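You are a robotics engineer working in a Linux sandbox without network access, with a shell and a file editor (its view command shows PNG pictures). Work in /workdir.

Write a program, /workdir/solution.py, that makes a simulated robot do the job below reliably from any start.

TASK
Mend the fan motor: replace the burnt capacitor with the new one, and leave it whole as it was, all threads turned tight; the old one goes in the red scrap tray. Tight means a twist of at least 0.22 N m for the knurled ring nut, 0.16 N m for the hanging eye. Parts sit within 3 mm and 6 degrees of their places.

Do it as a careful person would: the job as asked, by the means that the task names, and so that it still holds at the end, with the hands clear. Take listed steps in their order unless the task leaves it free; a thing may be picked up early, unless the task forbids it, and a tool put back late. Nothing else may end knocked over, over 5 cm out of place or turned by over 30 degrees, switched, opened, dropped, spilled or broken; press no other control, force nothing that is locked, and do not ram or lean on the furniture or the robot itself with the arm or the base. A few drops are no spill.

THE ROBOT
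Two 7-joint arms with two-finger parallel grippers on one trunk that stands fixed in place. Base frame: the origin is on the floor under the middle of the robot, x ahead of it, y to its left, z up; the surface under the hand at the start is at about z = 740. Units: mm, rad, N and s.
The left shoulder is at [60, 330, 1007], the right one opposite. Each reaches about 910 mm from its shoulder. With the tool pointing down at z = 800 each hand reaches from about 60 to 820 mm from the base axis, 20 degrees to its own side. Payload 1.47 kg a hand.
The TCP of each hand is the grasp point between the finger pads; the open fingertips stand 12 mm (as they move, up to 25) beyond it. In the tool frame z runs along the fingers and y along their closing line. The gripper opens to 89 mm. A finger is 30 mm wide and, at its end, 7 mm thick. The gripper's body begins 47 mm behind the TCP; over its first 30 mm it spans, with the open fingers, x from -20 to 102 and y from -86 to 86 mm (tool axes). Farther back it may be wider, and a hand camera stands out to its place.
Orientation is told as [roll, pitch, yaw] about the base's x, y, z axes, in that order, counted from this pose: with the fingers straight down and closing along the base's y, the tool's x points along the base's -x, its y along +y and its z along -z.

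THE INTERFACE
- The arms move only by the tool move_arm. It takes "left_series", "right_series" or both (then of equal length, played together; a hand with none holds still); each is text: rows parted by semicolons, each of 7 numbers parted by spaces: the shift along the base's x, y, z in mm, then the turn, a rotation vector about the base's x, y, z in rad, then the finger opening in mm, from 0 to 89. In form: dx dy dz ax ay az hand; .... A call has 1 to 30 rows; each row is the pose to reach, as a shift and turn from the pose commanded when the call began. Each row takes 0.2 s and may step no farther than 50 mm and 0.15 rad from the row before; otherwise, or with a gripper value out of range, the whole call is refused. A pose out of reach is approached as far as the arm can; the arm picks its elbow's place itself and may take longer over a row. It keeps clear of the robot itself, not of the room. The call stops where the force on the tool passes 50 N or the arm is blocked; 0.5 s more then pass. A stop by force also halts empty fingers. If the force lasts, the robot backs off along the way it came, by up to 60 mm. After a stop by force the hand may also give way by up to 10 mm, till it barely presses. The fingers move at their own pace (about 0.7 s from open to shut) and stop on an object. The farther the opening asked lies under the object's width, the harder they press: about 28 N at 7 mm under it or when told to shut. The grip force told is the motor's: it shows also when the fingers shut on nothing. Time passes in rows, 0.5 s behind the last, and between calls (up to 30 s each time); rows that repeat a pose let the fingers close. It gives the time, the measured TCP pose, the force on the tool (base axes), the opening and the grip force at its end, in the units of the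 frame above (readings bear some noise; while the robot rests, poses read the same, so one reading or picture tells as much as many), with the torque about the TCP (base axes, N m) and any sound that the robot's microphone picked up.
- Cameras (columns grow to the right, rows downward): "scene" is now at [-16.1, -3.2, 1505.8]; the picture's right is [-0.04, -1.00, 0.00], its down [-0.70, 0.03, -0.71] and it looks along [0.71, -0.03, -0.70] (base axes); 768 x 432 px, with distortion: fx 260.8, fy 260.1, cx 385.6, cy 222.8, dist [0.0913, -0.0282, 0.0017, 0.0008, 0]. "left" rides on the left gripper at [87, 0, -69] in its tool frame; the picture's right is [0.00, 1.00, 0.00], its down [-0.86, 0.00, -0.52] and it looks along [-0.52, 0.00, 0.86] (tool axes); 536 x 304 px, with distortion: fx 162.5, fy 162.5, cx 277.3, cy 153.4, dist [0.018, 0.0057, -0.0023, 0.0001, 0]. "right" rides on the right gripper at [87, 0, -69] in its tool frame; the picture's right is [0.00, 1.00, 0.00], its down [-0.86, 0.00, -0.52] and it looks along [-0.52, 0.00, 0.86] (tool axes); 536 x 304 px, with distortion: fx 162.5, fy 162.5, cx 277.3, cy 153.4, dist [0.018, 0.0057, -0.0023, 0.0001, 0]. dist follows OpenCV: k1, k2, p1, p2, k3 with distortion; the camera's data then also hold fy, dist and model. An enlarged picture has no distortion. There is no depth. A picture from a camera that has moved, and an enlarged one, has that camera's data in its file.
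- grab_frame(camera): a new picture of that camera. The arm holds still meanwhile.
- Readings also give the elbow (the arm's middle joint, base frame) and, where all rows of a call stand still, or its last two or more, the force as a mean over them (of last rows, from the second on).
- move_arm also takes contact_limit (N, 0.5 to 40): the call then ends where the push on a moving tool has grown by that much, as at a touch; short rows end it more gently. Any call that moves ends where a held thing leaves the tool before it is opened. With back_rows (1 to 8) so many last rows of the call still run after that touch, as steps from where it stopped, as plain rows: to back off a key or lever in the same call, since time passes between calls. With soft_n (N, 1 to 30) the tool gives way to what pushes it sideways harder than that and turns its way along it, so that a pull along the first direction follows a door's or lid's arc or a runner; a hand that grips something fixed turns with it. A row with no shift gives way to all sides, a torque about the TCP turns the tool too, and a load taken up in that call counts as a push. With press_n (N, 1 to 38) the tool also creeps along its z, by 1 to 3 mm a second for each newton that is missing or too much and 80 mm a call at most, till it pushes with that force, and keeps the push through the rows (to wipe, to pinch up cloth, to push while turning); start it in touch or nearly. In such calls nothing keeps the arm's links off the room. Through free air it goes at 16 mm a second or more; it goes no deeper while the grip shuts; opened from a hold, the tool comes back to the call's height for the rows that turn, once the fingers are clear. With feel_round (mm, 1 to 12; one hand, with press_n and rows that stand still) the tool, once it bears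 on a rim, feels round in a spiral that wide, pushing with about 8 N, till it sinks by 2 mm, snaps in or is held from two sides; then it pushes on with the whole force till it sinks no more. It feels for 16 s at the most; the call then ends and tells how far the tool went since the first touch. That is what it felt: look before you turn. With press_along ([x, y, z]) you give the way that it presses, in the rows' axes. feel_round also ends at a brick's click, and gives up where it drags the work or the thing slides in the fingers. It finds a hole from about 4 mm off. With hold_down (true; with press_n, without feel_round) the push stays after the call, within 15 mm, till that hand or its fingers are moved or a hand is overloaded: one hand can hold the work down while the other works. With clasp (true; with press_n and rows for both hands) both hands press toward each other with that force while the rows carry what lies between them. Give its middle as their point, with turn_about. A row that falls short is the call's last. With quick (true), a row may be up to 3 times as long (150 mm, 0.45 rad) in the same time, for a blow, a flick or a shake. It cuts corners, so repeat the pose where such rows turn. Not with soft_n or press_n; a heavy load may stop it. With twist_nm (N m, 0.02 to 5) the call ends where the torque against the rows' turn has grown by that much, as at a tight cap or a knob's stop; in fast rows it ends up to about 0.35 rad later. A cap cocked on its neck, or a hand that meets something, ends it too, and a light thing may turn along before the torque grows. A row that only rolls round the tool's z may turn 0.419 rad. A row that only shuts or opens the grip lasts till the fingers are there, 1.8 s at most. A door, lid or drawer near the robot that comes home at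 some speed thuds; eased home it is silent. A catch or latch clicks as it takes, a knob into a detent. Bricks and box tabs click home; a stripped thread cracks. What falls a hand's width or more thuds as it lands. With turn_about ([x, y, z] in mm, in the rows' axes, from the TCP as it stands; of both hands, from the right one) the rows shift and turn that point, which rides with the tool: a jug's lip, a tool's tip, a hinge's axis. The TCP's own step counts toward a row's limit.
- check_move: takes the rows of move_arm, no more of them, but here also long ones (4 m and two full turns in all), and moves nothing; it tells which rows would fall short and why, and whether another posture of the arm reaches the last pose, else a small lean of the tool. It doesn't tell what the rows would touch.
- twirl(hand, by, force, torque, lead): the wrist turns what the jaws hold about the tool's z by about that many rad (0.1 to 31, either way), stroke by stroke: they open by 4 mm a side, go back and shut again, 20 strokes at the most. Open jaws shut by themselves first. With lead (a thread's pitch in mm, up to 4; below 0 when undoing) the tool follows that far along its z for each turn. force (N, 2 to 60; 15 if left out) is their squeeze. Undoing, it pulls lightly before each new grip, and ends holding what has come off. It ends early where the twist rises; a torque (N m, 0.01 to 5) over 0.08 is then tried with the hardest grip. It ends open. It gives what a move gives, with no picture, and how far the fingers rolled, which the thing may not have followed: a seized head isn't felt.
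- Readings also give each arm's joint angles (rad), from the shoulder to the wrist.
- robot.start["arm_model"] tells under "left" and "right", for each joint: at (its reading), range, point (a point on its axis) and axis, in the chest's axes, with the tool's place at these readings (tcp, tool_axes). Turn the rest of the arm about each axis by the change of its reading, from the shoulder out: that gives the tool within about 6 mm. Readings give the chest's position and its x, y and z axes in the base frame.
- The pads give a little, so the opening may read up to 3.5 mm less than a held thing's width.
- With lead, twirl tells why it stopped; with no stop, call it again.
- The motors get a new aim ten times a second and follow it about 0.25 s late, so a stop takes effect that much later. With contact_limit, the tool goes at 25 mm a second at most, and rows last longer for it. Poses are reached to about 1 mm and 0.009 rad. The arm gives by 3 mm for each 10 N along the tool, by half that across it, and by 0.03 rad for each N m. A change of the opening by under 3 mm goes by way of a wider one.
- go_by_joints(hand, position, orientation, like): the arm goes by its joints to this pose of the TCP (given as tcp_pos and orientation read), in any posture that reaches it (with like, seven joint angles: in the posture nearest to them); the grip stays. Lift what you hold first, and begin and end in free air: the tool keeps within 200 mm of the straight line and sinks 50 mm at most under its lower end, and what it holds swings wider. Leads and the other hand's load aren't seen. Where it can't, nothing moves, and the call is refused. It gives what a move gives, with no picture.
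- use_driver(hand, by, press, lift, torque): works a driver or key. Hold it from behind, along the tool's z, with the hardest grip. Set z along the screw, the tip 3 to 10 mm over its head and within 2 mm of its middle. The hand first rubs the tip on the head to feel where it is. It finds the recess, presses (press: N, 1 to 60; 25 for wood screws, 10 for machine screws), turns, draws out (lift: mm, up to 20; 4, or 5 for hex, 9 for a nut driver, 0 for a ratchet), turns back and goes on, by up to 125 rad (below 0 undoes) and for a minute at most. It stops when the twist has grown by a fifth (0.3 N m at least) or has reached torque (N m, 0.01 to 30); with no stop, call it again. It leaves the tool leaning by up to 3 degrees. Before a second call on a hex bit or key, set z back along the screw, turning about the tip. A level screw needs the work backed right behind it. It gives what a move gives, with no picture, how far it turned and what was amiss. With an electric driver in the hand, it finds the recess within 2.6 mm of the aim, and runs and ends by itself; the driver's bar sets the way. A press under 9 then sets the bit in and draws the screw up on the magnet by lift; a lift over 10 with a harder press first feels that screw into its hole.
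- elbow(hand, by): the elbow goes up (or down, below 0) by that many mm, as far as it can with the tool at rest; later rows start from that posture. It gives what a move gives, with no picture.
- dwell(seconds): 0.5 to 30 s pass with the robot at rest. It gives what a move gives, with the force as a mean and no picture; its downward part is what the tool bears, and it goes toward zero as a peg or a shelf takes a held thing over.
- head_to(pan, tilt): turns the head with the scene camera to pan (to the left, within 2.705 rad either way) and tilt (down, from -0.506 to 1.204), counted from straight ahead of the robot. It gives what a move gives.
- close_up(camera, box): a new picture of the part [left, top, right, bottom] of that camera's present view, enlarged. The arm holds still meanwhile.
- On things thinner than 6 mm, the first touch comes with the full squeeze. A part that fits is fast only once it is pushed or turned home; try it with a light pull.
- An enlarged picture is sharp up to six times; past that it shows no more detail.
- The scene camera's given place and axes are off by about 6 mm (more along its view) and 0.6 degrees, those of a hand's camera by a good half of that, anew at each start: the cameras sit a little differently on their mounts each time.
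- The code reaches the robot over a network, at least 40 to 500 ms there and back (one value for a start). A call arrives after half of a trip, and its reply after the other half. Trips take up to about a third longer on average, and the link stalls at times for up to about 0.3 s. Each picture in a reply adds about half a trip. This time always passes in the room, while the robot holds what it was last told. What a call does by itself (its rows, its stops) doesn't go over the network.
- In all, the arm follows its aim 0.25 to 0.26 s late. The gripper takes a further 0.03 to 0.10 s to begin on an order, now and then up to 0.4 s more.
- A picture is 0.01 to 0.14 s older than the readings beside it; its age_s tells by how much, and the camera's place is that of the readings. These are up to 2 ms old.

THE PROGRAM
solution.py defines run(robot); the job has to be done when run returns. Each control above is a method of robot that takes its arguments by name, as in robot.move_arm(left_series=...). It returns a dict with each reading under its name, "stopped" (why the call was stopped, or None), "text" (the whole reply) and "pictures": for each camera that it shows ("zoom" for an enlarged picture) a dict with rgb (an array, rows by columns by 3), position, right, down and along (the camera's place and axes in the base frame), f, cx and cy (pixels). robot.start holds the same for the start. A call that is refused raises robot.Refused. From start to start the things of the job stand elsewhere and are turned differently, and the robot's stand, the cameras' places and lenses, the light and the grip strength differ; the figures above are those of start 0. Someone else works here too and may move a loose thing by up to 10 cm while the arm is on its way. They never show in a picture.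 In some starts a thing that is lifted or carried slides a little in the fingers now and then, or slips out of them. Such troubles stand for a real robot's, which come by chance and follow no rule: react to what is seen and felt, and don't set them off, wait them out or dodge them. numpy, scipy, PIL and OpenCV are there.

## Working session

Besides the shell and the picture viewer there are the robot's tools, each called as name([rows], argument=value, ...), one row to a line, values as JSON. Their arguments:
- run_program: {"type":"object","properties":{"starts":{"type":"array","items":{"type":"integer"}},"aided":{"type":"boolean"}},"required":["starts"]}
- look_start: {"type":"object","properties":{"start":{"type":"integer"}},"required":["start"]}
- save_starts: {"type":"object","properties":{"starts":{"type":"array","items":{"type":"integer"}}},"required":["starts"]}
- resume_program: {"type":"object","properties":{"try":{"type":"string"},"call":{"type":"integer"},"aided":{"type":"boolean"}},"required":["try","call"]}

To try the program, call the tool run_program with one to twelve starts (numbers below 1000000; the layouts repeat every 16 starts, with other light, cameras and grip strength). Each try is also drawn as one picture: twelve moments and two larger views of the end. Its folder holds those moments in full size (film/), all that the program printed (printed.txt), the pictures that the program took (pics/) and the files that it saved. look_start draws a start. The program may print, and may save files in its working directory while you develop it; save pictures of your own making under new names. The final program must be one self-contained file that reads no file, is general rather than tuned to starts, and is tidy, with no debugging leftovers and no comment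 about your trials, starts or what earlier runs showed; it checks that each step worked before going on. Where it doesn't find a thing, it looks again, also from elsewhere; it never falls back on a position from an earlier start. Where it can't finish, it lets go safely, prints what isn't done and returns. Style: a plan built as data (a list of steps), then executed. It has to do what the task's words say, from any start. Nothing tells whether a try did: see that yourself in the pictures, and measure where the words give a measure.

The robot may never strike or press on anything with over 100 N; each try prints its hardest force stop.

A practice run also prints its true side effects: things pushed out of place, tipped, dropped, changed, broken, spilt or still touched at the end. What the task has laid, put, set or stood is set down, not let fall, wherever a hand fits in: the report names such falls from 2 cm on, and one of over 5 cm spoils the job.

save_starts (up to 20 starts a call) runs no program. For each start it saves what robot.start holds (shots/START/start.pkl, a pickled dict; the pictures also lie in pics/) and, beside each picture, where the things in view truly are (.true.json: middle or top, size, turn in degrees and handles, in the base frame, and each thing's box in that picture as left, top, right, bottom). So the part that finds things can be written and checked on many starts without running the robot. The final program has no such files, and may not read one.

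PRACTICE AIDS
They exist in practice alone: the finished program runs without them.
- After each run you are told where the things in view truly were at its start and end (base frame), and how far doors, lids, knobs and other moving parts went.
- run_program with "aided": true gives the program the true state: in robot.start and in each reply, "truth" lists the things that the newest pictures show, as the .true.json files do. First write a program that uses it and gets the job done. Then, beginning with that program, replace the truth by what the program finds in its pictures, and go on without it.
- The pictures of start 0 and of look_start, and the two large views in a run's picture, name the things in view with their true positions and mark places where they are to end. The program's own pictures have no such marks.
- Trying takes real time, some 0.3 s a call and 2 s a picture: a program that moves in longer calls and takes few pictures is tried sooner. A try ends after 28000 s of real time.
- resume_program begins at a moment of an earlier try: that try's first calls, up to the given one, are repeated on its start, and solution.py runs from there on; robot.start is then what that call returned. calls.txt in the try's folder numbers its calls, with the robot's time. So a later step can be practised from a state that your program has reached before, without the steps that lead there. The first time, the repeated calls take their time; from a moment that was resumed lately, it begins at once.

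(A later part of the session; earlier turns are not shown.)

```bash
cd /workdir && cat src/10_motion.py src/20_parts.py src/30_sight.py
```

```text
"""Replaces the burnt capacitor of a fan motor and puts the motor together again.

The plan at the end of the file lists the steps. Units are mm, rad and N, in the robot's base frame.
"""
import itertools
import math
from dataclasses import dataclass
from functools import cache, cached_property

import cv2
import numpy as np
from scipy.optimize import least_squares, minimize
from scipy.spatial.transform import Rotation

X, Y, UP = np.eye(3)
TOOL_DOWN = np.diag([-1.0, 1.0, -1.0])
ROUND = math.pi / 12
SWINGS = sorted(np.arange(-6, 6) * 2 * ROUND, key=abs)
ROLL_LIMIT = 2.75  # of the wrist, to either side
ARM_LENGTH = 643.0  # from the shoulder to the wrist, nearly stretched


class Trouble(Exception):
    """A step did not work out."""


class Dropped(Trouble):
    """A part has left the fingers."""

    def __init__(self, part, pose):
        super().__init__(f"the {part.name} slipped out of the fingers")
        self.part, self.pose = part, pose


# ---------------------------------------------------------------- geometry

def wrap(angle):
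    return (angle + math.pi) % (2 * math.pi) - math.pi


def turn(vector):
    return Rotation.from_rotvec(vector).as_matrix()


def turn_vector(axes):
    return Rotation.from_matrix(axes).as_rotvec()


def turn_between(start, end):
    """The shortest turn from one direction to another."""
    return Rotation.align_vectors([end], [start])[0].as_rotvec()


def rot_z(angle):
    return turn([0.0, 0.0, angle])


def rot_y(angle):
    return turn([0.0, angle, 0.0])


def unit(vector):
    return np.asarray(vector, float) / np.linalg.norm(vector)


def level_distance(a, b):
    return np.linalg.norm(a[..., :2] - b[..., :2], axis=-1)


@dataclass(frozen=True, eq=False)
class Pose:
    """A place with three axes (the columns of a rotation matrix)."""
    pos: np.ndarray
    axes: np.ndarray

    def __matmul__(self, other):
        return Pose(self.carry(other.pos), self.axes @ other.axes)

    def inverse(self):
        return Pose(-self.axes.T @ self.pos, self.axes.T)

    def carry(self, points):
        return np.asarray(points, float) @ self.axes.T + self.pos

    def shifted(self, delta):
        return Pose(self.pos + delta, self.axes)

    def spun(self, angle):
        return Pose(self.pos, rot_z(angle) @ self.axes)

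    @property
    def yaw(self):
        return math.atan2(-self.axes[0, 1], self.axes[1, 1])

    @property
    def stands(self):
        return self.axes[2, 2] > 0.99


def upright(pos, yaw=0.0):
    return Pose(np.array(pos, float), rot_z(yaw))


def tool_pose(pos, yaw, lean=0.0):
    """The tool pointing down, turned by yaw; a positive lean raises the camera side."""
    return Pose(np.array(pos, float), rot_z(yaw) @ rot_y(lean) @ TOOL_DOWN)


# ---------------------------------------------------------------- the arms

def fingertip(opening):
    """How far the fingertips stand beyond the TCP at an opening."""
    return float(np.interp(opening, [0, 10, 25, 40, 55, 70, 89], [24.3, 25.2, 25.3, 24.2, 22.1, 18.9, 12.5]))


@cache
def hand_points(*openings):
    """Points on the outline of the fingers, the gripper's body and the wrist, in the tool frame."""
    fingers = [(x, side * (opening / 2 + out), fingertip(opening) - back)
               for opening in openings for x in (-15, -5, 5, 15) for side in (-1, 1)
               for out, back in ((0, 0), (8, 0), (17, 18), (26, 33), (34, 48))]
    body = [(x, y, -47) for x in (-20, 0, 20) for y in np.linspace(-86, 86, 9)]
    camera = [(x, y, z) for x in (40, 60, 80, 102) for y in (-40, -20, 0, 20, 40) for z in (-47, -90)]
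    wrist = [(r * math.cos(a), r * math.sin(a), z) for r, z in ((52, -100), (62, -170), (62, -250))
             for a in np.arange(16) * math.pi / 8]
    return np.array(fingers + body + camera + wrist, float)


class Hand:
    """One arm: its latest readings, its moves and what it holds."""

    def __init__(self, robot, side):
        self.robot, self.side = robot, side
        self.sign = 1.0 if side == "left" else -1.0
        self.shoulder = np.array([60.0, 330.0 * self.sign, 1007.0])
        self.load, self.hold, self.load_width = None, None, 0.0
        self.snapped = False  # whether a catch was heard since the last grip
        self.missed = []      # poses that the arm did not get to
        self.read(robot.start)
        self.grip = min(self.opening, 89.0)

    def read(self, reply):
        side = self.side
        self.pos = np.array(reply[side + "_tcp_pos"], float)
        self.pose = Pose(self.pos, Rotation.from_euler("xyz", reply[side + "_orientation"]).as_matrix() @ TOOL_DOWN)
        self.opening = reply[side + "_opening"]
        self.twist = reply[side + "_ft_torque"][2]
        self.joints = reply[side + "_joint angles"]
        self.wrist_roll = self.sign * self.joints[6]
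        self.stopped = reply["stopped"]
        self.snapped |= "snap" in reply["text"]

    def bearing(self, pos):
        return math.atan2(pos[1] - self.shoulder[1], pos[0] - self.shoulder[0])

    def roll_for(self, pose):
        """The wrist's roll at a pose: 0 with the camera facing away from the shoulder."""
        return wrap(pose.yaw - self.bearing(pose.pos) - math.pi + 0.25 * self.sign) - 0.25 * self.sign

    def swing_to(self, goal):
        """The turn about the vertical that takes the tool to a pose with the wrist within its range."""
        roll = self.wrist_roll + wrap(self.roll_for(self.pose) - self.wrist_roll)
        return self.roll_for(goal) - roll + wrap(self.bearing(goal.pos) - self.bearing(self.pos))

    def stretch_for(self, pose):
        """The distance from the shoulder to the wrist joint at a pose."""
        wrist = pose.carry([0, 0, -247]) - self.shoulder
        along = wrist @ pose.axes[:, 2]
        return math.hypot(along, np.linalg.norm(wrist - along * pose.axes[:, 2]) - 76)

    def reaches(self, pose):
        if any(level_distance(pose.pos, miss.pos) < 40 and np.abs(pose.axes - miss.axes).max() < 0.2 for miss in self.missed):
            return False
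        body = pose.carry([0, 0, -60])
        if level_distance(body, self.shoulder) < 175 or level_distance(body, self.shoulder * [1, -1, 1]) < 290:
            return False
        least = 100 if pose.axes[2, 2] < -0.99 else 210
        return least < self.stretch_for(pose) < ARM_LENGTH - 13 and -3.15 < self.sign * self.roll_for(pose) < 2.6

    def drawn_in(self, pose):
        """A pose, shifted toward the shoulder as far as it lies out of reach."""
        return pose.shifted(max(self.stretch_for(pose) - ARM_LENGTH, 0) * 1.15 * unit((self.shoulder - pose.pos) * [1, 1, 0]))

    def expect(self, goal):
        """Checks that the tool is about at a pose."""
        if np.linalg.norm(goal.pos - self.pos) > 12 or np.abs(goal.axes - self.pose.axes).max() > 0.1:
            self.missed.append(goal)
            raise Trouble(f"the {self.side} hand did not get to its goal")

    def rest_pose(self):
        pos = self.shoulder + [210, 210 * self.sign, 143]
        return tool_pose(pos, self.bearing(pos) + math.pi + np.clip(self.wrist_roll, -2.0, 2.0))

    def outline(self):
        """Points on the hand and on what it holds, in the tool frame."""
        points = hand_points(round(self.opening), round(self.opening if self.load else self.grip))
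        return np.vstack([points, self.hold.carry(self.load.points)]) if self.load else points

    def order(self, control, **arguments):
        try:
            self.read(control(**arguments))
        except self.robot.Refused as refusal:
            raise Trouble(f"a move of the {self.side} arm was refused: {refusal}")

    def play(self, rows, **options):
        text = "; ".join(" ".join(f"{value:.4f}" for value in [*row, self.grip]) for row in rows)
        self.order(self.robot.move_arm, **{self.side + "_series": text}, **options)
        if self.load and self.opening < max(0.5 * self.load_width, self.load_width - 9):
            part, self.load = self.load, None
            self.set_grip(self.load_width + 12)  # the fingers may have shut on something else
            raise Dropped(part, self.pose @ self.hold)

    def stay(self, rows=1, **options):
        self.play([[0.0] * 6] * rows, **options)

    def set_grip(self, opening):
        self.grip = opening
        self.stay()

    def shift(self, delta, step=40.0, **options):
        count = min(max(1, math.ceil(np.linalg.norm(delta) / step)), 30)
        self.play([[*(delta * k / count), 0, 0, 0] for k in range(1, count + 1)], **options)

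    def roll(self, angle, rise=0.0, step=0.41, rest=0, **options):
        count = max(1, math.ceil(abs(angle) / step))
        rows = [[0, 0, rise * k / count, 0, 0, angle * k / count] for k in range(1, count + 1)]
        self.play(rows + rows[-1:] * rest, **options)

    def way_to(self, goal, swing):
        """The straight way to a pose, rolling by about the swing, as a function of 0..1; and the angle turned."""
        start = self.pose
        tilt = turn_between(start.axes[:, 2], goal.axes[:, 2])
        swing += wrap(-turn_vector(start.axes.T @ turn(-tilt) @ goal.axes)[2] - swing)

        def way(t):
            return Pose(start.pos + t * (goal.pos - start.pos), turn(tilt * t) @ start.axes @ rot_z(-swing * t))
        return way, abs(swing) + np.linalg.norm(tilt)

    def go(self, goal, swing=0.0, step=45.0, **options):
        """Moves straight to a pose; tells whether it got there."""
        for _ in range(4):
            way, angle = self.way_to(goal, swing)
            count = max(1, math.ceil(np.linalg.norm(goal.pos - self.pos) / step), math.ceil(angle / 0.14))
            poses = [way(k / count) for k in range(1, min(count, 20 if angle > 2.8 else 30) + 1)]
            self.play([[*(p.pos - self.pos), *turn_vector(p.axes @ self.pose.axes.T)] for p in poses], **options)
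            if self.stopped or len(poses) == count and np.linalg.norm(goal.pos - self.pos) < 8:
                return not self.stopped
            swing *= 1 - len(poses) / count
        return False

    def unwind(self):
        """Close to its shoulder the arm can wind itself into a posture that leads nowhere. This is undone high up."""
        pitch, swivel = self.joints[1:3]
        if abs(swivel) < 1.7 and abs(math.sin(pitch) * math.sin(swivel)) < 0.75:
            return
        rest = self.rest_pose()
        self.go(self.drawn_in(self.pose.shifted((rest.pos[2] - self.pos[2]) * UP)), step=20)
        if self.pos[2] < rest.pos[2] - 70:
            raise Trouble(f"the {self.side} arm cannot rise")
        posture = [-self.sign * self.bearing(rest.pos), -0.6, 0.0, 2.0, 0.0, 1.7, self.sign * self.roll_for(rest)]
        self.order(self.robot.go_by_joints, hand=self.side, position=rest.pos.tolist(), orientation=[0.0, 0.0, rest.yaw], like=posture)

    def settle(self, goal, within=0.5, tries=3):
        """Takes out the small error that a move leaves."""
        self.expect(goal)
        for _ in range(tries):
            error, twist = goal.pos - self.pos, turn_vector(goal.axes @ self.pose.axes.T)
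            if np.abs(error / [1, 1, 1.5]).max() < within and np.abs(twist).max() < 0.012:
                break
            self.play([[*(0.8 * error), *(0.8 * twist)]])

    def lower(self, depth, force=4.0):
        """Goes down till something is felt; tells whether it was."""
        end = self.pos[2] - depth
        self.shift(-depth * UP, step=2.5, contact_limit=force)
        return bool(self.stopped) or self.pos[2] > end + 3

    def comes_up(self):
        """Tries a light pull; tells whether the held part follows."""
        height = self.pos[2]
        self.shift(6 * UP, step=2, contact_limit=6)
        return self.pos[2] > height + 3


# ---------------------------------------------------------------- the things

def block(x, y, z):
    return np.array(list(itertools.product(x, y, z)), float)


def turned(*profile):
    """A round body about z, from (radius, height) pairs."""
    angles = np.arange(32) * math.pi / 16
    return np.array([(r * math.cos(a), r * math.sin(a), z) for r, z in profile for a in angles])


def ring(radius, wire, height):
    """A ring in the x-z plane, as a chain of convex pieces."""
    section = turned((wire, 0.0))[::2] + [radius, 0, 0]
    sections = [section @ rot_y(a).T + height * UP for a in np.arange(17) * math.pi / 8]
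    return [np.vstack(pair) for pair in zip(sections, sections[1:])]


@cache
def twin_patches(x, y, z):
    return block(np.linspace(*x, 6), np.outer((-1, 1), np.linspace(*y, 8)).ravel(), (z,))[None]


def ball(middle, radius):
    return np.asarray(middle) + radius * np.vstack([np.eye(3), -np.eye(3)])


def diameters(height, width):
    return tuple((height, rot_z(angle) @ Y, width) for angle in np.arange(12) * math.pi / 12)


@dataclass(frozen=True, eq=False)
class Part:
    """A loose thing. Its frame: origin in the middle of its foot, z up, y along the fingers' closing line."""
    name: str
    pieces: list         # its shape, as convex clouds of points
    tint: str
    period: float        # the turn about z after which it is the same again
    toppled: tuple = ()  # the turns about x and y (degrees) by which it can lie otherwise than upright
    pinches: tuple = ()  # where fingers can hold it: height, closing line, width; the first is used on the motor
    grip: float = 0.0    # on the motor: the TCP over its foot,
    opening: float = 0.0  # and the opening of the fingers round it
    seat: tuple = ()     # its foot on the motor: from the shaft, and over the table
    way_out: tuple = ()  # from the seat: toward the shoulder, and up
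    push: float = 5.0    # the force that brings it down there
    pitch: float = 0.0   # of its thread,
    thread: float = 0.0  # and how far over the seat that begins
    tight: float = 0.0   # N m

    @cached_property
    def points(self):
        return np.vstack(self.pieces)

    @cached_property
    def height(self):
        return self.points[:, 2].max()

    @cached_property
    def middle(self):
        return self.height / 2 * UP

    @cached_property
    def radius(self):
        return np.linalg.norm(self.points - self.middle, axis=1).max()

    @cached_property
    def size(self):
        return np.prod(np.ptp(self.points, axis=0)) ** (1 / 3)

    @property
    def width(self):
        return self.pinches[0][2]

    def resting(self, axes, place):
        """Its pose with these axes when it rests with its middle over a place."""
        return Pose(place - [*(axes @ self.middle)[:2], (self.points @ axes[2]).min()], axes)

    def half_turn(self, axis):
        """Half a turn about its middle, as a pose in its own frame."""
        return Pose(self.middle - turn(math.pi * axis) @ self.middle, turn(math.pi * axis))

    def nearest_alike(self, pose, known):
        """Of the poses that look the same as a pose, the one most like a known pose."""
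        if not known or self.period != ROUND:
            return pose
        axis = pose.axes[:, 2]
        if self is NUT and axis @ known.axes[:, 2] < 0:
            axis = -axis
        axes = turn(turn_between(known.axes[:, 2], axis)) @ known.axes
        return Pose(pose.carry(self.middle) - axes @ self.middle, axes)

    def ways_to_rest(self, place):
        """Poses in which it may rest at a place, in steps of 15 degrees."""
        poses = [self.resting(rot_z(yaw), place) for yaw in np.arange(0, self.period - 0.01, ROUND)]
        for angles in self.toppled:
            axes = turn(np.radians([*angles, 0]))
            poses += [self.resting(rot_z(yaw) @ axes, place) for yaw in np.arange(24) * ROUND]
        return poses


CAPACITOR = dict(pieces=[block((-9, 9), (-19, 19), (0, 28))],
                 toppled=((0, 90), (90, 0)), pinches=((16, Y, 38), (16, X, 18), (14, UP, 28)),
                 grip=35, opening=54, seat=(-31, 66), way_out=((0, 24),), push=18.0)
EYE = Part("hanging eye", [turned((11, 0), (11, 16)), *ring(15, 4, 32)], "steel", math.pi,
           toppled=((102, 0),), pinches=((32, Y, 8), (32, X, 38), (25.5, UP, 51), (8, X, 22)),
           grip=46, opening=55, seat=(0, 154), way_out=((0, 26),), pitch=1.25, thread=4.5, tight=0.16)
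NUT = Part("ring nut", [turned((18, 0), (18, 12))], "brass", ROUND,
           toppled=((0, 90),), pinches=diameters(6, 36) + ((6, UP, 12),),
           grip=25.7, opening=52, seat=(0, 138), way_out=((0, 42),), pitch=1.5, thread=9.0, tight=0.22)
CANOPY = Part("canopy", [turned((59.5, 0), (59.5, 28), (52, 44), (20, 58)), turned((19.75, 50), (19.75, 76))], "cream", ROUND,
              pinches=diameters(70, 39.5), grip=83, opening=58, seat=(0, 62), way_out=((0, 50), (30, 88), (32, 120)))
CLIP = Part("clip", [block((-6, 6), (-26, 26), (29, 32)), block((-6, 6), (-26, -23.3), (0, 32)),
                     block((-6, 6), (23.3, 26), (0, 32))], "orange", math.pi,
            toppled=((0, 90), (0, 180), (90, 0)), pinches=((20, Y, 52), (30, X, 12)),
            grip=36, opening=66, seat=(-31, 66), way_out=((0, 42),), push=18.0)
OLD = Part("burnt capacitor", tint="burnt", period=math.pi, **CAPACITOR)
NEW = Part("new capacitor", tint="blue", period=2 * math.pi, **CAPACITOR)
TRAY = Part("scrap tray", [block((-47, 47), (-62, 62), (0, 4)),
                           *(block((45 * side, 50 * side), (-60, 60), (2, 30)) for side in (-1, 1)),
                           *(block((-45, 45), (60 * side, 65 * side), (2, 30)) for side in (-1, 1))], "red", math.pi)

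# The new capacitor has two lines of print on top and two contacts underneath. For each of these faces: the way it
# looks, its height, and its patches that are marked (1) or blank (-1), as ranges of x and of y to either side.
MARKINGS = [(1, 28, [(1, (0, 6), (0, 6)), (1, (2, 6), (12, 15.5)), (-1, (-6, -2), (12, 15.5))]),
            (-1, 0, [(1, (-1.5, 1.5), (8.5, 11.5)), (-1, (-6, 6), (0, 5)), (-1, (4.5, 7), (7, 15)), (-1, (-7, -4.5), (7, 15))])]

BOARD_HEIGHT, HOUSING_HEIGHT, TRAY_FLOOR = 13.0, 62.0, 4.0
BOARD = [block((-100, 100), (-110, 110), (0, BOARD_HEIGHT)), block((-12, 12), (-128, 128), (0, 8))]
HOUSING = [turned((91, 0), (91, HOUSING_HEIGHT)),
           *(block((80, 110), (-17, 17), (0, 34)) @ rot_z(k * 2 * math.pi / 3) for k in range(3))]
FITTINGS = [turned((9, 0), (9, 168)), block((-44, -18), (-23, 23), (0, 74))]  # the shaft and the socket
CANOPY_ASLANT = CANOPY.resting(rot_y(math.pi / 4), np.array([33.5, 0, HOUSING_HEIGHT]))  # leaning on the shaft's tip
VENT_COUNT, VENT_RADIUS = 24, 67.5
LEAFLET_SLOPE, LEAFLET_HEIGHT = 2.8, 270.0


# ---------------------------------------------------------------- seeing

def ramp(value, low, high):
    return np.clip((value - low) / (high - low), 0.0, 1.0)


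def band(value, low, high, soft):
    return np.minimum(ramp(value, low - soft, low + soft), ramp(value, high + soft, high - soft))


def square(reach):
    return np.ones((2 * round(reach) + 1,) * 2)


# Each tint as a membership of 0..1, from log(R/G), log(B/G) and log(brightness), all relative to the table's grey.
TINTS = {
    "grey": lambda r, b, v: band(r, -0.14, 0.10, 0.02) * band(b, -0.12, 0.10, 0.02) * ramp(v, -1.0, -0.8),
    "cream": lambda r, b, v: band(r - b, 0.085, 0.45, 0.03) * ramp(v, -0.5, -0.3),
    "wood": lambda r, b, v: band(r, 0.22, 0.55, 0.04) * band(b, -0.7, -0.2, 0.04),
    "blue": lambda r, b, v: ramp(b - r, 0.2, 0.5),
    "red": lambda r, b, v: ramp(r, 0.5, 0.8) * ramp(b, -0.45, -0.25),
    "orange": lambda r, b, v: ramp(r + 0.25 * ramp(v, 0.1, 0.4), 0.42, 0.62) * band(-b / np.maximum(r, 0.01), 0.3, 1.9, 0.08),
    "brass": lambda r, b, v: band(r, -0.15, 0.42, 0.06) * ramp(b, -0.45, -0.8),
    "burnt": lambda r, b, v: band(r, 0.06, 0.62 + 0.25 * ramp(v, -0.4, -0.8), 0.05) * ramp(r - b, 0.15, 0.3) * ramp(v, 0.6, -0.4) ** 0.5,
    "warm": lambda r, b, v: ramp(r - b, 0.0, 0.07),
    "steel": lambda r, b, v: band(r - b, -0.2, 0.45, 0.1),
    "white": lambda r, b, v: ramp(v, 0.35, 0.55),
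    "black": lambda r, b, v: band(r - b, -0.25, 0.25, 0.05) * ramp(v, -0.6, -0.8),
}


def meet_level(camera, rays, z):
    """Where rays, in a camera's axes, come down to a height."""
    rays = rays @ camera.axes.T
    return camera.pos + rays * (z - camera.pos[2]) / np.minimum(rays[..., 2:], -1e-3)


class View:
    """A picture without distortion and the camera that took it."""

    def __init__(self, picture, pose, grey):
        self.rgb = picture["rgb"].astype(np.float32)
        self.f, self.centre = picture["f"], np.array([picture["cx"], picture["cy"]])
        self.pose, self.pos, self.grey = pose, pose.pos, grey

    def shrunk(self, factor):
        rgb = cv2.resize(self.rgb, None, fx=factor, fy=factor, interpolation=cv2.INTER_AREA)
        cx, cy = (self.centre + 0.5) * factor - 0.5
        return View(dict(rgb=rgb, f=self.f * factor, cx=cx, cy=cy), self.pose, self.grey)

    def project(self, points):
        local = (np.asarray(points, float) - self.pos) @ self.pose.axes
        return local[..., :2] / np.maximum(local[..., 2:], 1.0) * self.f + self.centre

    def rays(self, pixels):
        flat = (np.asarray(pixels, float) - self.centre) / self.f
        return np.concatenate([flat, np.ones_like(flat[..., :1])], -1)

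    def on_level(self, pixels, z):
        return meet_level(self.pose, self.rays(pixels), z)

    @cached_property
    def smooth(self):
        return cv2.GaussianBlur(self.rgb, (0, 0), 0.9)

    @cached_property
    def slopes(self):
        """The steepness of the colours, and its direction as the cosine and sine of the doubled angle."""
        logs = np.log(self.smooth + 25)
        dx, dy = cv2.Sobel(logs, -1, 1, 0) / 8, cv2.Sobel(logs, -1, 0, 1) / 8
        power = (dx * dx + dy * dy).mean(2) + 1e-12
        return np.sqrt(power), (dx * dx - dy * dy).mean(2) / power, 2 * (dx * dy).mean(2) / power

    def tint(self, name, scale=1.0):
        """How much each pixel has a tint. Steel is told from the table by its sheen, which needs the pixels per mm."""
        red, green, blue = np.moveaxis(np.log((self.smooth + 4) / (self.grey + 4)), -1, 0)
        share = TINTS[name](red - green, blue - green, np.maximum(red, np.maximum(green, blue)))
        if name == "steel":
            sheen = cv2.morphologyEx(green, cv2.MORPH_GRADIENT, square(1.5 * scale))
            share = share * (0.3 + 0.5 * ramp(sheen, 0.08, 0.25))
        return share.astype(np.float32)

    def sample(self, image, points):
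        """What the image shows at a grid of points."""
        pixels = self.project(points).astype(np.float32)
        return cv2.remap(image, pixels[..., 0], pixels[..., 1], cv2.INTER_LINEAR)


def pose_of(picture):
    return Pose(np.array(picture["position"]), np.column_stack([picture["right"], picture["down"], picture["along"]]))


class Camera:
    """Takes enlarged pictures of places in the room. A hand's camera has an error on its mount, which can be calibrated."""

    def __init__(self, robot, hand=None):
        self.robot, self.hand, self.name = robot, hand, hand.side if hand else "scene"
        self.whole = robot.start["pictures"][self.name]
        self.size = np.array(self.whole["rgb"].shape[1::-1])
        self.reading = pose_of(self.whole)
        self.mount = hand.pose.inverse() @ self.reading if hand else None
        self.error = upright([0, 0, 0])
        self.grey = np.full(3, 128.0, np.float32)

    def look(self, points=None):
        """A picture that takes in the points, or all that the camera sees."""
        low, high = np.zeros(2), self.size
        if points is not None:
            pixels = View(self.whole, self.hand.pose @ self.mount if self.hand else self.reading, self.grey).project(points)
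            low, high = pixels.min(0), pixels.max(0)
        span = self.size * np.clip(((high - low) / self.size).max(), 1 / 6, 1)
        corner = np.clip((low + high - span) / 2, 0, self.size - span)
        box = [int(round(v)) for v in (*corner, *(corner + span))]
        picture = self.robot.close_up(camera=self.name, box=box)["pictures"]["zoom"]
        self.reading = pose_of(picture)
        if self.hand:
            self.reading = Pose(self.hand.pos + self.reading.axes @ (self.mount.pos @ self.mount.axes), self.reading.axes)
        return View(picture, self.reading @ self.error, self.grey)

    def learn_grey(self, points, view=None):
        """Takes the table's colour from where a picture, or else the first one, shows these points of it."""
        view = view or View(self.whole, pose_of(self.whole), self.grey)
        pixels = np.round(view.project(points)).astype(int)
        pixels = pixels[((pixels >= 0) & (pixels < view.rgb.shape[1::-1])).all(1)]
        colours = view.rgb[pixels[:, 1], pixels[:, 0]]
        colours = colours[(np.ptp(colours, axis=1) < 0.25 * colours.max(1)) & (colours.max(1) > 55)]
        if len(colours) > 30:
            self.grey = view.grey = np.median(colours, axis=0)


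def find_vents(view, near, level):
    """The rays to the motor's vents that are in full sight and the middle of their circle, or None."""
    light = cv2.GaussianBlur(view.rgb.mean(2), (0, 0), 0.5)
    dark = 1 - light / (1 + cv2.morphologyEx(cv2.GaussianBlur(light, (0, 0), 1), cv2.MORPH_CLOSE, square(8)))
    darkest = cv2.dilate(dark, square(4))
    count, labels, stats, middles = cv2.connectedComponentsWithStats(np.uint8((dark > darkest / 2) & (darkest > 0.33)))
    lengths = np.zeros(count)
    for k in range(1, count):
        if 12 <= stats[k, cv2.CC_STAT_AREA] <= 400:
            spot = view.on_level(np.argwhere(labels == k)[:, ::-1], level)[:, :2]
            narrow, long = np.sqrt(12 * np.abs(np.linalg.eigvalsh(np.cov(spot.T))))
            lengths[k] = long if 4.8 < long < 8.2 and 1.8 < narrow < 3.8 else 0
    pixels, lengths = middles[lengths > 0], lengths[lengths > 0]
    middles = near[:2] + np.array(list(itertools.product(range(-60, 61), repeat=2)))
    misses = np.abs(level_distance(view.on_level(pixels, level), middles[:, None]) - VENT_RADIUS)
    best = np.argmin(np.minimum(misses, 4).sum(1))
    vents = misses[best] < 3.5
    if vents.sum() < 7:
        return None
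    return view.rays(pixels[vents & (lengths > 0.92 * np.median(lengths[vents]))]), middles[best]


def calibrate(camera, sightings, foot, doubt):
    """Fits the camera's error and the motor's pose to sightings (the camera's reading, the rays to vents).

    The doubt is that of the foot's height. The motor's yaw is told up to the vents' spacing.
    """
    def vents(x):
        error, jitters = Pose(x[3:6], turn(x[6:9])), x[9:].reshape(-1, 3)
        spots = np.vstack([meet_level(reading.shifted(jitter) @ error, rays, foot[2] + x[2] + HOUSING_HEIGHT)
                           for (reading, rays), jitter in zip(sightings, jitters)])
        spots = (spots - foot - x[:3]) @ [1, 1j, 0]
        return np.abs(spots), np.exp(1j * VENT_COUNT * np.angle(spots))

    def misses(x):
        radii, phases = vents(x)
        return np.r_[(radii - VENT_RADIUS) / 0.15, np.angle(phases / phases.sum()) / VENT_COUNT * VENT_RADIUS / 0.15, x / doubts]
    doubts = np.array([30, 30, doubt] + [4] * 3 + [0.006] * 3 + [0.35] * 3 * len(sightings))
    fit = least_squares(misses, np.zeros(len(doubts)), loss="soft_l1", f_scale=2.0, x_scale=doubts)
    if np.median(np.abs(fit.fun)) > 2:
        raise Trouble("the views of the motor do not agree")
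    camera.error = Pose(fit.x[3:6], turn(fit.x[6:9]))
    return upright(foot + fit.x[:3], np.angle(vents(fit.x)[1].sum()) / VENT_COUNT)
```

```bash
cd /workdir && cat src/35_match.py src/40_bench.py src/50_mover.py
```

```text
# ---------------------------------------------------------------- fitting shapes to pictures

FREE = np.diag([1, 1, 1, 0.04, 0.04, 0.04])  # steps of a pose: a shift, and a turn about the part's middle
ON_TABLE, SPIN = FREE[[0, 1, 5]], FREE[[5]]


@dataclass(frozen=True)
class Match:
    pose: Pose
    score: float
    outline: float  # the share of the outline that lies on edges
    fill: float     # the share of the inside that has the part's colour

    def beats(self, other, margin):
        return self.score > other.score + margin * abs(other.score)


class Evidence:
    """What a picture says for a part: its colour inside a silhouette, and edges along the outline."""
    PAD = 200

    def __init__(self, view, part, near):
        self.view, self.part = view, part
        self.scale = view.f / np.linalg.norm(near - view.pos)
        self.size = self.scale * part.size
        steep, cosine, sine = view.slopes
        faint = max(0.008, 3 * np.percentile(steep, 30))
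        ridge = (steep / cv2.dilate(steep, square(2))) ** 2 * steep ** 2 / (steep ** 2 + faint ** 2)
        black = view.tint("black")
        seen = 1 - cv2.erode(black, square(1))
        self.tint = tint = view.tint(part.tint, self.scale)
        self.marks = np.zeros_like(tint)
        if part is NEW:
            self.marks = cv2.morphologyEx(tint, cv2.MORPH_BLACKHAT, square(3.5 * self.scale))
        if part is OLD:  # its top is mottled rather than brown
            mottled = cv2.morphologyEx(ramp(steep, 0.012, 0.03), cv2.MORPH_CLOSE, square(3 * self.scale))
            tint = np.maximum(tint, 0.7 * view.tint("warm") * cv2.morphologyEx(mottled, cv2.MORPH_OPEN, square(4 * self.scale)))
        if part is NUT:  # its glare tells nothing either way
            tint = np.maximum(tint, view.tint("white") / 2)
        colour = (2 * (tint + self.marks) - 1) * (1 - black)
        layers = np.dstack([colour, ridge * cosine * seen, ridge * sine * seen, seen])
        self.layers = np.pad(layers.astype(np.float32), ((self.PAD,) * 2, (self.PAD,) * 2, (0, 0)))

    def template(self, pose):
        """The silhouette's corner in the layers, and the weights of its pixels."""
        outlines = [self.view.project(pose.carry(piece)) for piece in self.part.pieces]
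        corner = np.floor(np.vstack(outlines).min(0)).astype(int) - 3
        size = np.minimum(np.ceil(np.vstack(outlines).max(0)).astype(int) + 4 - corner, 600)
        mask = np.zeros(size[::-1] * 3, np.uint8)
        for outline in outlines:
            cv2.fillConvexPoly(mask, cv2.convexHull(np.int32(((outline - corner) * 3 + 1) * 8)), 255, shift=3)
        mask = cv2.GaussianBlur(cv2.resize(mask, tuple(size), interpolation=cv2.INTER_AREA) / np.float32(255), (3, 3), 0.6)
        dx, dy = cv2.Sobel(mask, -1, 1, 0) / 8, cv2.Sobel(mask, -1, 0, 1) / 8
        steep = np.hypot(dx, dy) + 1e-6
        edge = np.dstack([(dx * dx - dy * dy) / steep, 2 * dx * dy / steep, -0.2 * steep]) / np.float32(1.5 * self.size)
        return corner + self.PAD, np.dstack([mask / np.float32(self.size ** 2), edge])

    def window(self, corner, size):
        if (corner < 0).any() or (corner + size > self.layers.shape[1::-1]).any():
            return np.zeros((*size[::-1], 4), np.float32)
        return self.layers[corner[1]:corner[1] + size[1], corner[0]:corner[0] + size[0]]

    def judge(self, pose):
        """The score of a pose, and the shares of its outline and its inside that the picture bears out."""
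        corner, weights = self.template(pose)
        layers = self.window(corner, np.array(weights.shape[1::-1]))
        colour, cosine, sine, length = np.einsum("ijk,ijk->k", layers, weights)
        area = np.einsum("ij,ij", layers[..., 3], weights[..., 0])
        length = min(length, 0.5 * weights[..., 3].sum())
        return colour + cosine + sine + length, (cosine + sine) / (-3 * length), (1 + colour / max(area, 1e-6)) / 2

    def markings(self, pose):
        """How well the marks on the new capacitor fit a pose."""
        for side, z, marks in MARKINGS:
            facing = side * pose.axes[:, 2] @ unit(self.view.pos - pose.carry(z * UP))
            if facing > 0.15:
                return facing * sum(sign * self.view.sample(self.marks, pose.carry(twin_patches(x, y, z))).mean()
                                    for sign, x, y in marks)
        return 0.0

    def blending(self, pose):
        """The share of the picture close round a pose that has the part's colour too."""
        outside = np.ones(self.tint.shape, np.uint8)
        cv2.fillConvexPoly(outside, cv2.convexHull(np.int32(self.view.project(pose.carry(self.part.points)))), 0)
        away = cv2.distanceTransform(outside, cv2.DIST_L2, 5) / self.scale
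        surroundings = self.tint[(away > 2) & (away < 7)]
        return np.mean(surroundings > 0.75) if surroundings.size else 1.0

    def slide(self, pose, reach):
        """Slides a pose on its level to where it fits best."""
        corner, weights = self.template(pose)
        span = min(int(reach * self.scale) + 1, self.PAD // 2)
        layers = self.window(corner - span, np.array(weights.shape[1::-1]) + 2 * span)
        shift = np.array(cv2.minMaxLoc(cv2.matchTemplate(layers, weights, cv2.TM_CCORR))[3]) - span
        middle = pose.carry(self.part.middle)
        return pose.shifted(self.view.on_level(self.view.project(middle) + shift, middle[2]) - middle)


class Matcher:
    """Fits a part to one or more pictures."""

    def __init__(self, views, part, near):
        self.views, self.part = views, part
        self.fine = [Evidence(view, part, near) for view in views]
        self.coarse = [Evidence(e.view.shrunk(min(1.0, 40 / e.size)), part, near) for e in self.fine]

    def judge(self, pose, evidence=None):
        return Match(pose, *np.mean([e.judge(pose) for e in evidence or self.fine], axis=0))

    def convinces(self, match):
        blending = np.mean([evidence.blending(match.pose) for evidence in self.fine])
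        return match.outline > max(0.38, blending + 0.2) and match.fill > 0.3 and match.outline + match.fill > 1.05

    def climb(self, pose, moves, evidence):
        """The best match near a pose, by the allowed moves."""
        middle = pose.carry(self.part.middle)

        def moved(x):
            shift, swing = np.split(x @ moves * 2.5 / evidence[0].scale, 2)
            return Pose(middle + shift + turn(swing) @ (pose.pos - middle), turn(swing) @ pose.axes)
        simplex = np.vstack([np.zeros(len(moves)), np.eye(len(moves))]) - 1 / (len(moves) + 1)
        best = minimize(lambda x: 0.001 * x @ x - self.judge(moved(x), evidence).score, simplex[0], method="Nelder-Mead",
                        options=dict(initial_simplex=simplex, xatol=0.08, fatol=1.0, maxfev=15 * len(moves) ** 2))
        return self.judge(moved(best.x), evidence)

    def fit(self, guesses, reach, moves=ON_TABLE):
        """The best match, from coarse to fine, starting from several guesses."""
        def best(matches, count):
            return sorted(matches, key=lambda match: -match.score)[:count]
        guesses = [self.coarse[0].slide(guess, reach) if reach else guess for guess in guesses]
        matches = best((self.judge(guess, self.coarse) for guess in guesses), 6)
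        matches = best((self.climb(match.pose, moves, self.coarse) for match in matches), 3)
        return best((self.climb(match.pose, moves, self.fine) for match in matches), 1)[0]

    def fit_resting(self, places, known):
        """The best match of the part resting near one of the places: upright, toppled, or else leaning on something.

        A single picture tells poorly on which side a part lies, so the side that is known then holds.
        """
        guesses = [pose for place in places for pose in self.part.ways_to_rest(np.array(place))]
        if known and len(self.views) == 1:
            guesses = [pose for pose in guesses if abs(pose.axes[2] @ known.axes[2]) > 0.9] or guesses
        groups = [pose for pose in guesses if pose.stands], [pose for pose in guesses if not pose.stands]
        matches = [self.fit(group, 35) for group in groups if group]
        match = matches[-1] if matches[-1].beats(matches[0], 0.1) else matches[0]
        if len(self.views) > 1 and len(places) > 1:
            leaning = self.climb(match.pose, FREE, self.fine)
            match = leaning if leaning.beats(match, 0.2) else match
        return self.read_markings(match) if self.part is NEW else match

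    def read_markings(self, match):
        """Of the four poses that give the new capacitor the same silhouette, the one that its markings bear out."""
        poses = [match.pose, *(match.pose @ self.part.half_turn(axis) for axis in (X, Y, UP))]
        return self.judge(max(poses, key=lambda pose: sum(evidence.markings(pose) for evidence in self.fine)))


# ---------------------------------------------------------------- the bench

CELL = 4.0
GRID = np.stack(np.meshgrid(np.arange(100, 1200, CELL), np.arange(-760, 860, CELL), indexing="ij"), -1)


def cell_of(points):
    index = np.clip(np.round((points[..., :2] - GRID[0, 0]) / CELL), 0, np.array(GRID.shape[:2]) - 1).astype(int)
    return index[..., 0], index[..., 1]


def relief(pieces):
    """A chart of the tops of convex pieces."""
    chart = np.zeros(GRID.shape[:2], np.float32)
    for piece in sorted(pieces, key=lambda piece: piece[:, 2].max()):
        corners = np.int32((piece[:, 1::-1] - GRID[0, 0, ::-1]) / CELL * 16)
        cv2.fillConvexPoly(chart, cv2.convexHull(corners), float(piece[:, 2].max()), shift=4)
    return chart


def disc(radius):
    return cv2.getStructuringElement(cv2.MORPH_ELLIPSE, (2 * round(radius / CELL) + 1,) * 2)


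def widened(chart, margin):
    return cv2.dilate(np.float32(chart), disc(margin))


def patches(mask, narrowest):
    """The connected patches of a mask without its narrow parts: for each cell, the area of its patch."""
    _, labels, stats, _ = cv2.connectedComponentsWithStats(cv2.morphologyEx(np.uint8(mask), cv2.MORPH_OPEN, disc(narrowest / 2)))
    return (labels > 0) * stats[labels, cv2.CC_STAT_AREA] * CELL ** 2


def hull(mask):
    return relief([np.c_[GRID[mask], np.ones(mask.sum())]] if mask.any() else []) > 0


def overlap(terrain, points):
    """How far a cloud of points (or each of several) must rise to be clear of a terrain."""
    return (terrain[cell_of(points)] - points[..., 2]).max(-1)


class Bench:
    """What is known of the table: where it is free, and where the motor, the leaflet and the loose things are."""

    def __init__(self):
        self.level = 740.0
        self.free = self.top = np.zeros(GRID.shape[:2], bool)
        self.leaflet = np.zeros(GRID.shape[:2], np.float32)
        self.motor, self.eye_yaw = None, 0.0
        self.poses = {}  # of the parts that rest somewhere
        self.lost = {}   # the parts to be looked for, each with the point where to look first

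    def cells(self, height=0.0):
        return np.dstack([GRID, np.full(GRID.shape[:2], self.level + height)])

    def chart(self, view):
        """Finds the table top, the motor and the leaflet in a picture from the head."""
        areas = patches(view.sample(view.tint("grey") * (view.slopes[0] < 0.025), self.cells()) > 0.5, 12)
        self.free = areas >= max(areas.max(), 1)
        self.top = hull(self.free)
        radii = np.hypot(*np.mgrid[-32:33, -32:33]) * CELL
        housing, board = np.float32(radii < 80), np.float32((radii > 85) & (radii < 125))
        cream = cv2.filter2D(view.sample(view.tint("cream"), self.cells(HOUSING_HEIGHT)), -1, housing / housing.sum())
        wood = cv2.filter2D(view.sample(view.tint("wood"), self.cells(BOARD_HEIGHT)), -1, board / board.sum())
        likeness = cream * wood * self.top
        if likeness.max() < 0.08:
            raise Trouble("the motor is not in sight")
        self.place_motor(upright(self.cells()[likeness == likeness.max()][0]))
        outline = self.motor.carry(turned((150, 0), (120, 62), (80, 120), (35, 215)))
        behind_motor = relief([view.on_level(view.project(outline), self.level)]) > 0
        paper = widened(view.sample(view.tint("cream") + view.tint("white"), self.cells()) > 0.5, 4) > 0
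        behind_leaflet = hull(patches(paper & self.top & ~self.free & ~behind_motor, 16) > 60 ** 2)
        self.leaflet = np.minimum(LEAFLET_SLOPE * CELL * np.cumsum(behind_leaflet, axis=0), LEAFLET_HEIGHT)

    def place_motor(self, pose, parts=(EYE, NUT, CANOPY, CLIP, OLD)):
        self.motor, self.level = pose, pose.pos[2]
        self.poses.update({part: self.seat(part) for part in parts})

    def lose(self, part, pose=None):
        """Notes that a part is no longer where it was thought to be."""
        self.lost[part] = self.poses.pop(part, pose).carry(part.middle)

    def seat(self, part):
        return self.motor @ upright([part.seat[0], 0.0, part.seat[1]], self.eye_yaw if part is EYE else 0.0)

    def on_seat(self, part):
        """Whether a part stands in its place on the motor, be it home or loose."""
        local = self.seat(part).inverse() @ self.poses.get(part, upright([0, 0, 0]))
        return np.hypot(*local.pos[:2]) < 6 and -4 < local.pos[2] < 22 and local.axes[2, 2] > 0.96

    def in_tray(self, part):
        return part in self.poses and (np.abs((self.poses[TRAY].inverse() @ self.poses[part]).carry(part.middle)) < [45, 60, 30]).all()

    def terrain(self, margin, skip=()):
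        """A chart of the heights of all that stands on the table, widened by a margin."""
        pieces = [self.motor.carry(piece) for piece in BOARD + HOUSING + FITTINGS]
        pieces += [pose.carry(piece) for part, pose in self.poses.items() if part not in skip for piece in part.pieces]
        return widened(np.maximum(relief(pieces), self.level + self.leaflet), margin)

    def airspace(self):
        """The heights that a travelling hand stays above. A lost part may be anywhere, and lean on something."""
        unseen = max((part.height if part is TRAY else 2.6 * part.radius for part in self.lost), default=0.0)
        return np.maximum(self.terrain(14), self.level + unseen) + 20

    def spots(self, room):
        """Places on the table that are far enough from its edge and from all that stands on it."""
        free = self.free & (self.terrain(0) < self.level + 1)
        return self.cells()[::4, ::4][cv2.distanceTransform(np.uint8(free), cv2.DIST_L2, 5)[::4, ::4] * CELL > room]

    def supports(self, part, place):
        """The heights of what a part may rest on near a place."""
        if part is TRAY:
            return [self.level]
        near = level_distance(GRID, place) < part.radius + 15
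        heights, counts = np.unique(self.terrain(0, [part])[near], return_counts=True)
        heights = list(heights[(counts > 0.2 * counts.max(initial=0)) | (heights < self.level + 1)]) or [self.level]
        if level_distance(self.seat(part).pos, place) < 30:
            heights += [self.seat(part).pos[2], self.seat(part).pos[2] + 7]
        return heights

    def sightings(self, view, part):
        """Places where a picture shows a part's colour: first on the open table, then on the motor and in the tray."""
        view = view.shrunk(min(1.0, 0.6 * (view.pos[2] - self.level) / view.f))
        ground = view.on_level(np.dstack(np.mgrid[:view.rgb.shape[0], :view.rgb.shape[1]][::-1]), self.level)
        terrain, points = self.terrain(12), ground.copy()
        for z in np.arange(self.level + 4, min(view.pos[2] - 20, terrain.max()), 8):
            higher = view.pos + (ground - view.pos) * (view.pos[2] - z) / (view.pos[2] - self.level)
            hit = terrain[cell_of(higher)] >= z
            points[hit] = higher[hit]
        cells = cell_of(points)
        covered = terrain > self.terrain(12, [other for other in self.poses if other is not TRAY])
        known = (covered | (widened(self.leaflet, 12) > 0) | ~self.top)[cells] | (level_distance(GRID[cells], points) > CELL)
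        distances = np.linalg.norm(points - view.pos, axis=-1)
        share = ramp(view.tint(part.tint, view.f / np.median(distances)), 0.4, 0.7) * ~known
        areas = share * (distances / view.f) ** 2 * (((points - view.pos) @ view.pose.axes[:, 2]) / distances) ** 3
        places = []
        for zone in (points[..., 2] < self.level + 1, points[..., 2] >= self.level + 1):
            chart = np.zeros(GRID.shape[:2], np.float32)
            np.add.at(chart, cells, areas * zone)
            for _ in range(3):
                mass = cv2.filter2D(chart, -1, np.float32(disc(1.2 * part.radius)))
                if mass.max() < 0.2 * part.size ** 2:
                    break
                peak = GRID[mass == mass.max()][0]
                near = zone & (level_distance(GRID[cells], peak) < 1.2 * part.radius + 2 * CELL)
                place = np.average(points[near], axis=0, weights=areas[near])
                places.append(view.on_level(view.project(place), place[2] + part.height / 2))
                chart[level_distance(GRID, peak) < 2 * part.radius] = 0
        return places


# ---------------------------------------------------------------- getting about

def upper_corners(values):
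    """The indices of the corners of the upper hull of evenly spaced values."""
    corners = []
    for k, value in enumerate(values):
        while len(corners) > 1:
            a, b = corners[-2:]
            if values[b] > values[a] + (value - values[a]) * (b - a) / (k - a) + 4:
                break
            corners.pop()
        corners.append(k)
    return corners


class Mover:
    """Takes the hands about over the bench, one at a time."""

    def __init__(self, robot):
        self.robot = robot
        self.hands = self.left, self.right = Hand(robot, "left"), Hand(robot, "right")
        self.bench = Bench()
        self.working = None

    def rest(self):
        """Takes the working hand up and aside."""
        if self.working:
            self.travel(self.working, self.working.rest_pose())
            self.working = None

    def travel(self, hand, goal):
        """Takes a hand to a pose, over whatever stands in the way. Close to things it comes down gently."""
        if self.working is not hand:
            self.rest()
            self.working = hand
        hand.unwind()
        swing, outline = hand.swing_to(goal), hand.outline()
        way, _ = hand.way_to(goal, swing)
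        shares = np.linspace(0, 1, 41)
        lifts = np.maximum(overlap(self.bench.airspace(), np.array([way(t).carry(outline) for t in shares])), 0)
        corners = upper_corners(lifts)
        for before, k in zip([0] + corners, corners):
            if k or lifts[0] > 3:
                hand.go(hand.drawn_in(way(shares[k]).shifted(lifts[k] * UP)), swing * (shares[k] - shares[before]))
                if hand.stopped:
                    hand.stay(4)
                    raise Trouble(f"the {hand.side} hand was stopped on its way")
        if lifts[-1] > 1:
            hand.go(goal, step=5, contact_limit=8)
        hand.expect(goal)

    def come_down(self, hand, tool, part):
        """Brings the open fingers down round a part."""
        top = self.bench.poses[part].carry(part.points)[:, 2].max()
        above = tool.shifted((top + 20 - tool.carry(hand_points(hand.grip))[:, 2].min()) * UP)
        self.travel(hand, above)
        hand.settle(above, within=1.5)
        if not hand.go(tool, step=5, contact_limit=8) and hand.pos[2] > tool.pos[2] + 2:
            self.bench.lose(part)
            hand.go(above, step=10)
            raise Trouble(f"the fingers met something at the {part.name}")
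        hand.settle(tool)

    def touch_top(self, part, reach, force):
        """Feels for a part on its seat with the fingertips and presses on it; tells how far it stands over the seat."""
        hand = self.left
        opening = 0.0 if part is EYE else 8.0 if part.seat[0] else 22.0
        top = self.bench.seat(part).pos + (part.height + fingertip(opening)) * UP
        if level_distance(hand.pos, top) < 5 and hand.pose.axes[2, 2] < -0.999:
            above = tool_pose(top + reach * UP, hand.pose.yaw)
            hand.go(above, step=15)
        else:
            above = tool_pose(top + reach * UP, self.bench.motor.yaw)
            self.travel(hand, above)
        hand.set_grip(opening)
        hand.settle(above, within=1.0)
        excess = -math.inf
        if hand.lower(reach + 9):
            hand.stay(6, press_n=force)
            excess = hand.pos[2] - top[2]
        hand.shift(20 * UP, step=10)
        return excess
```

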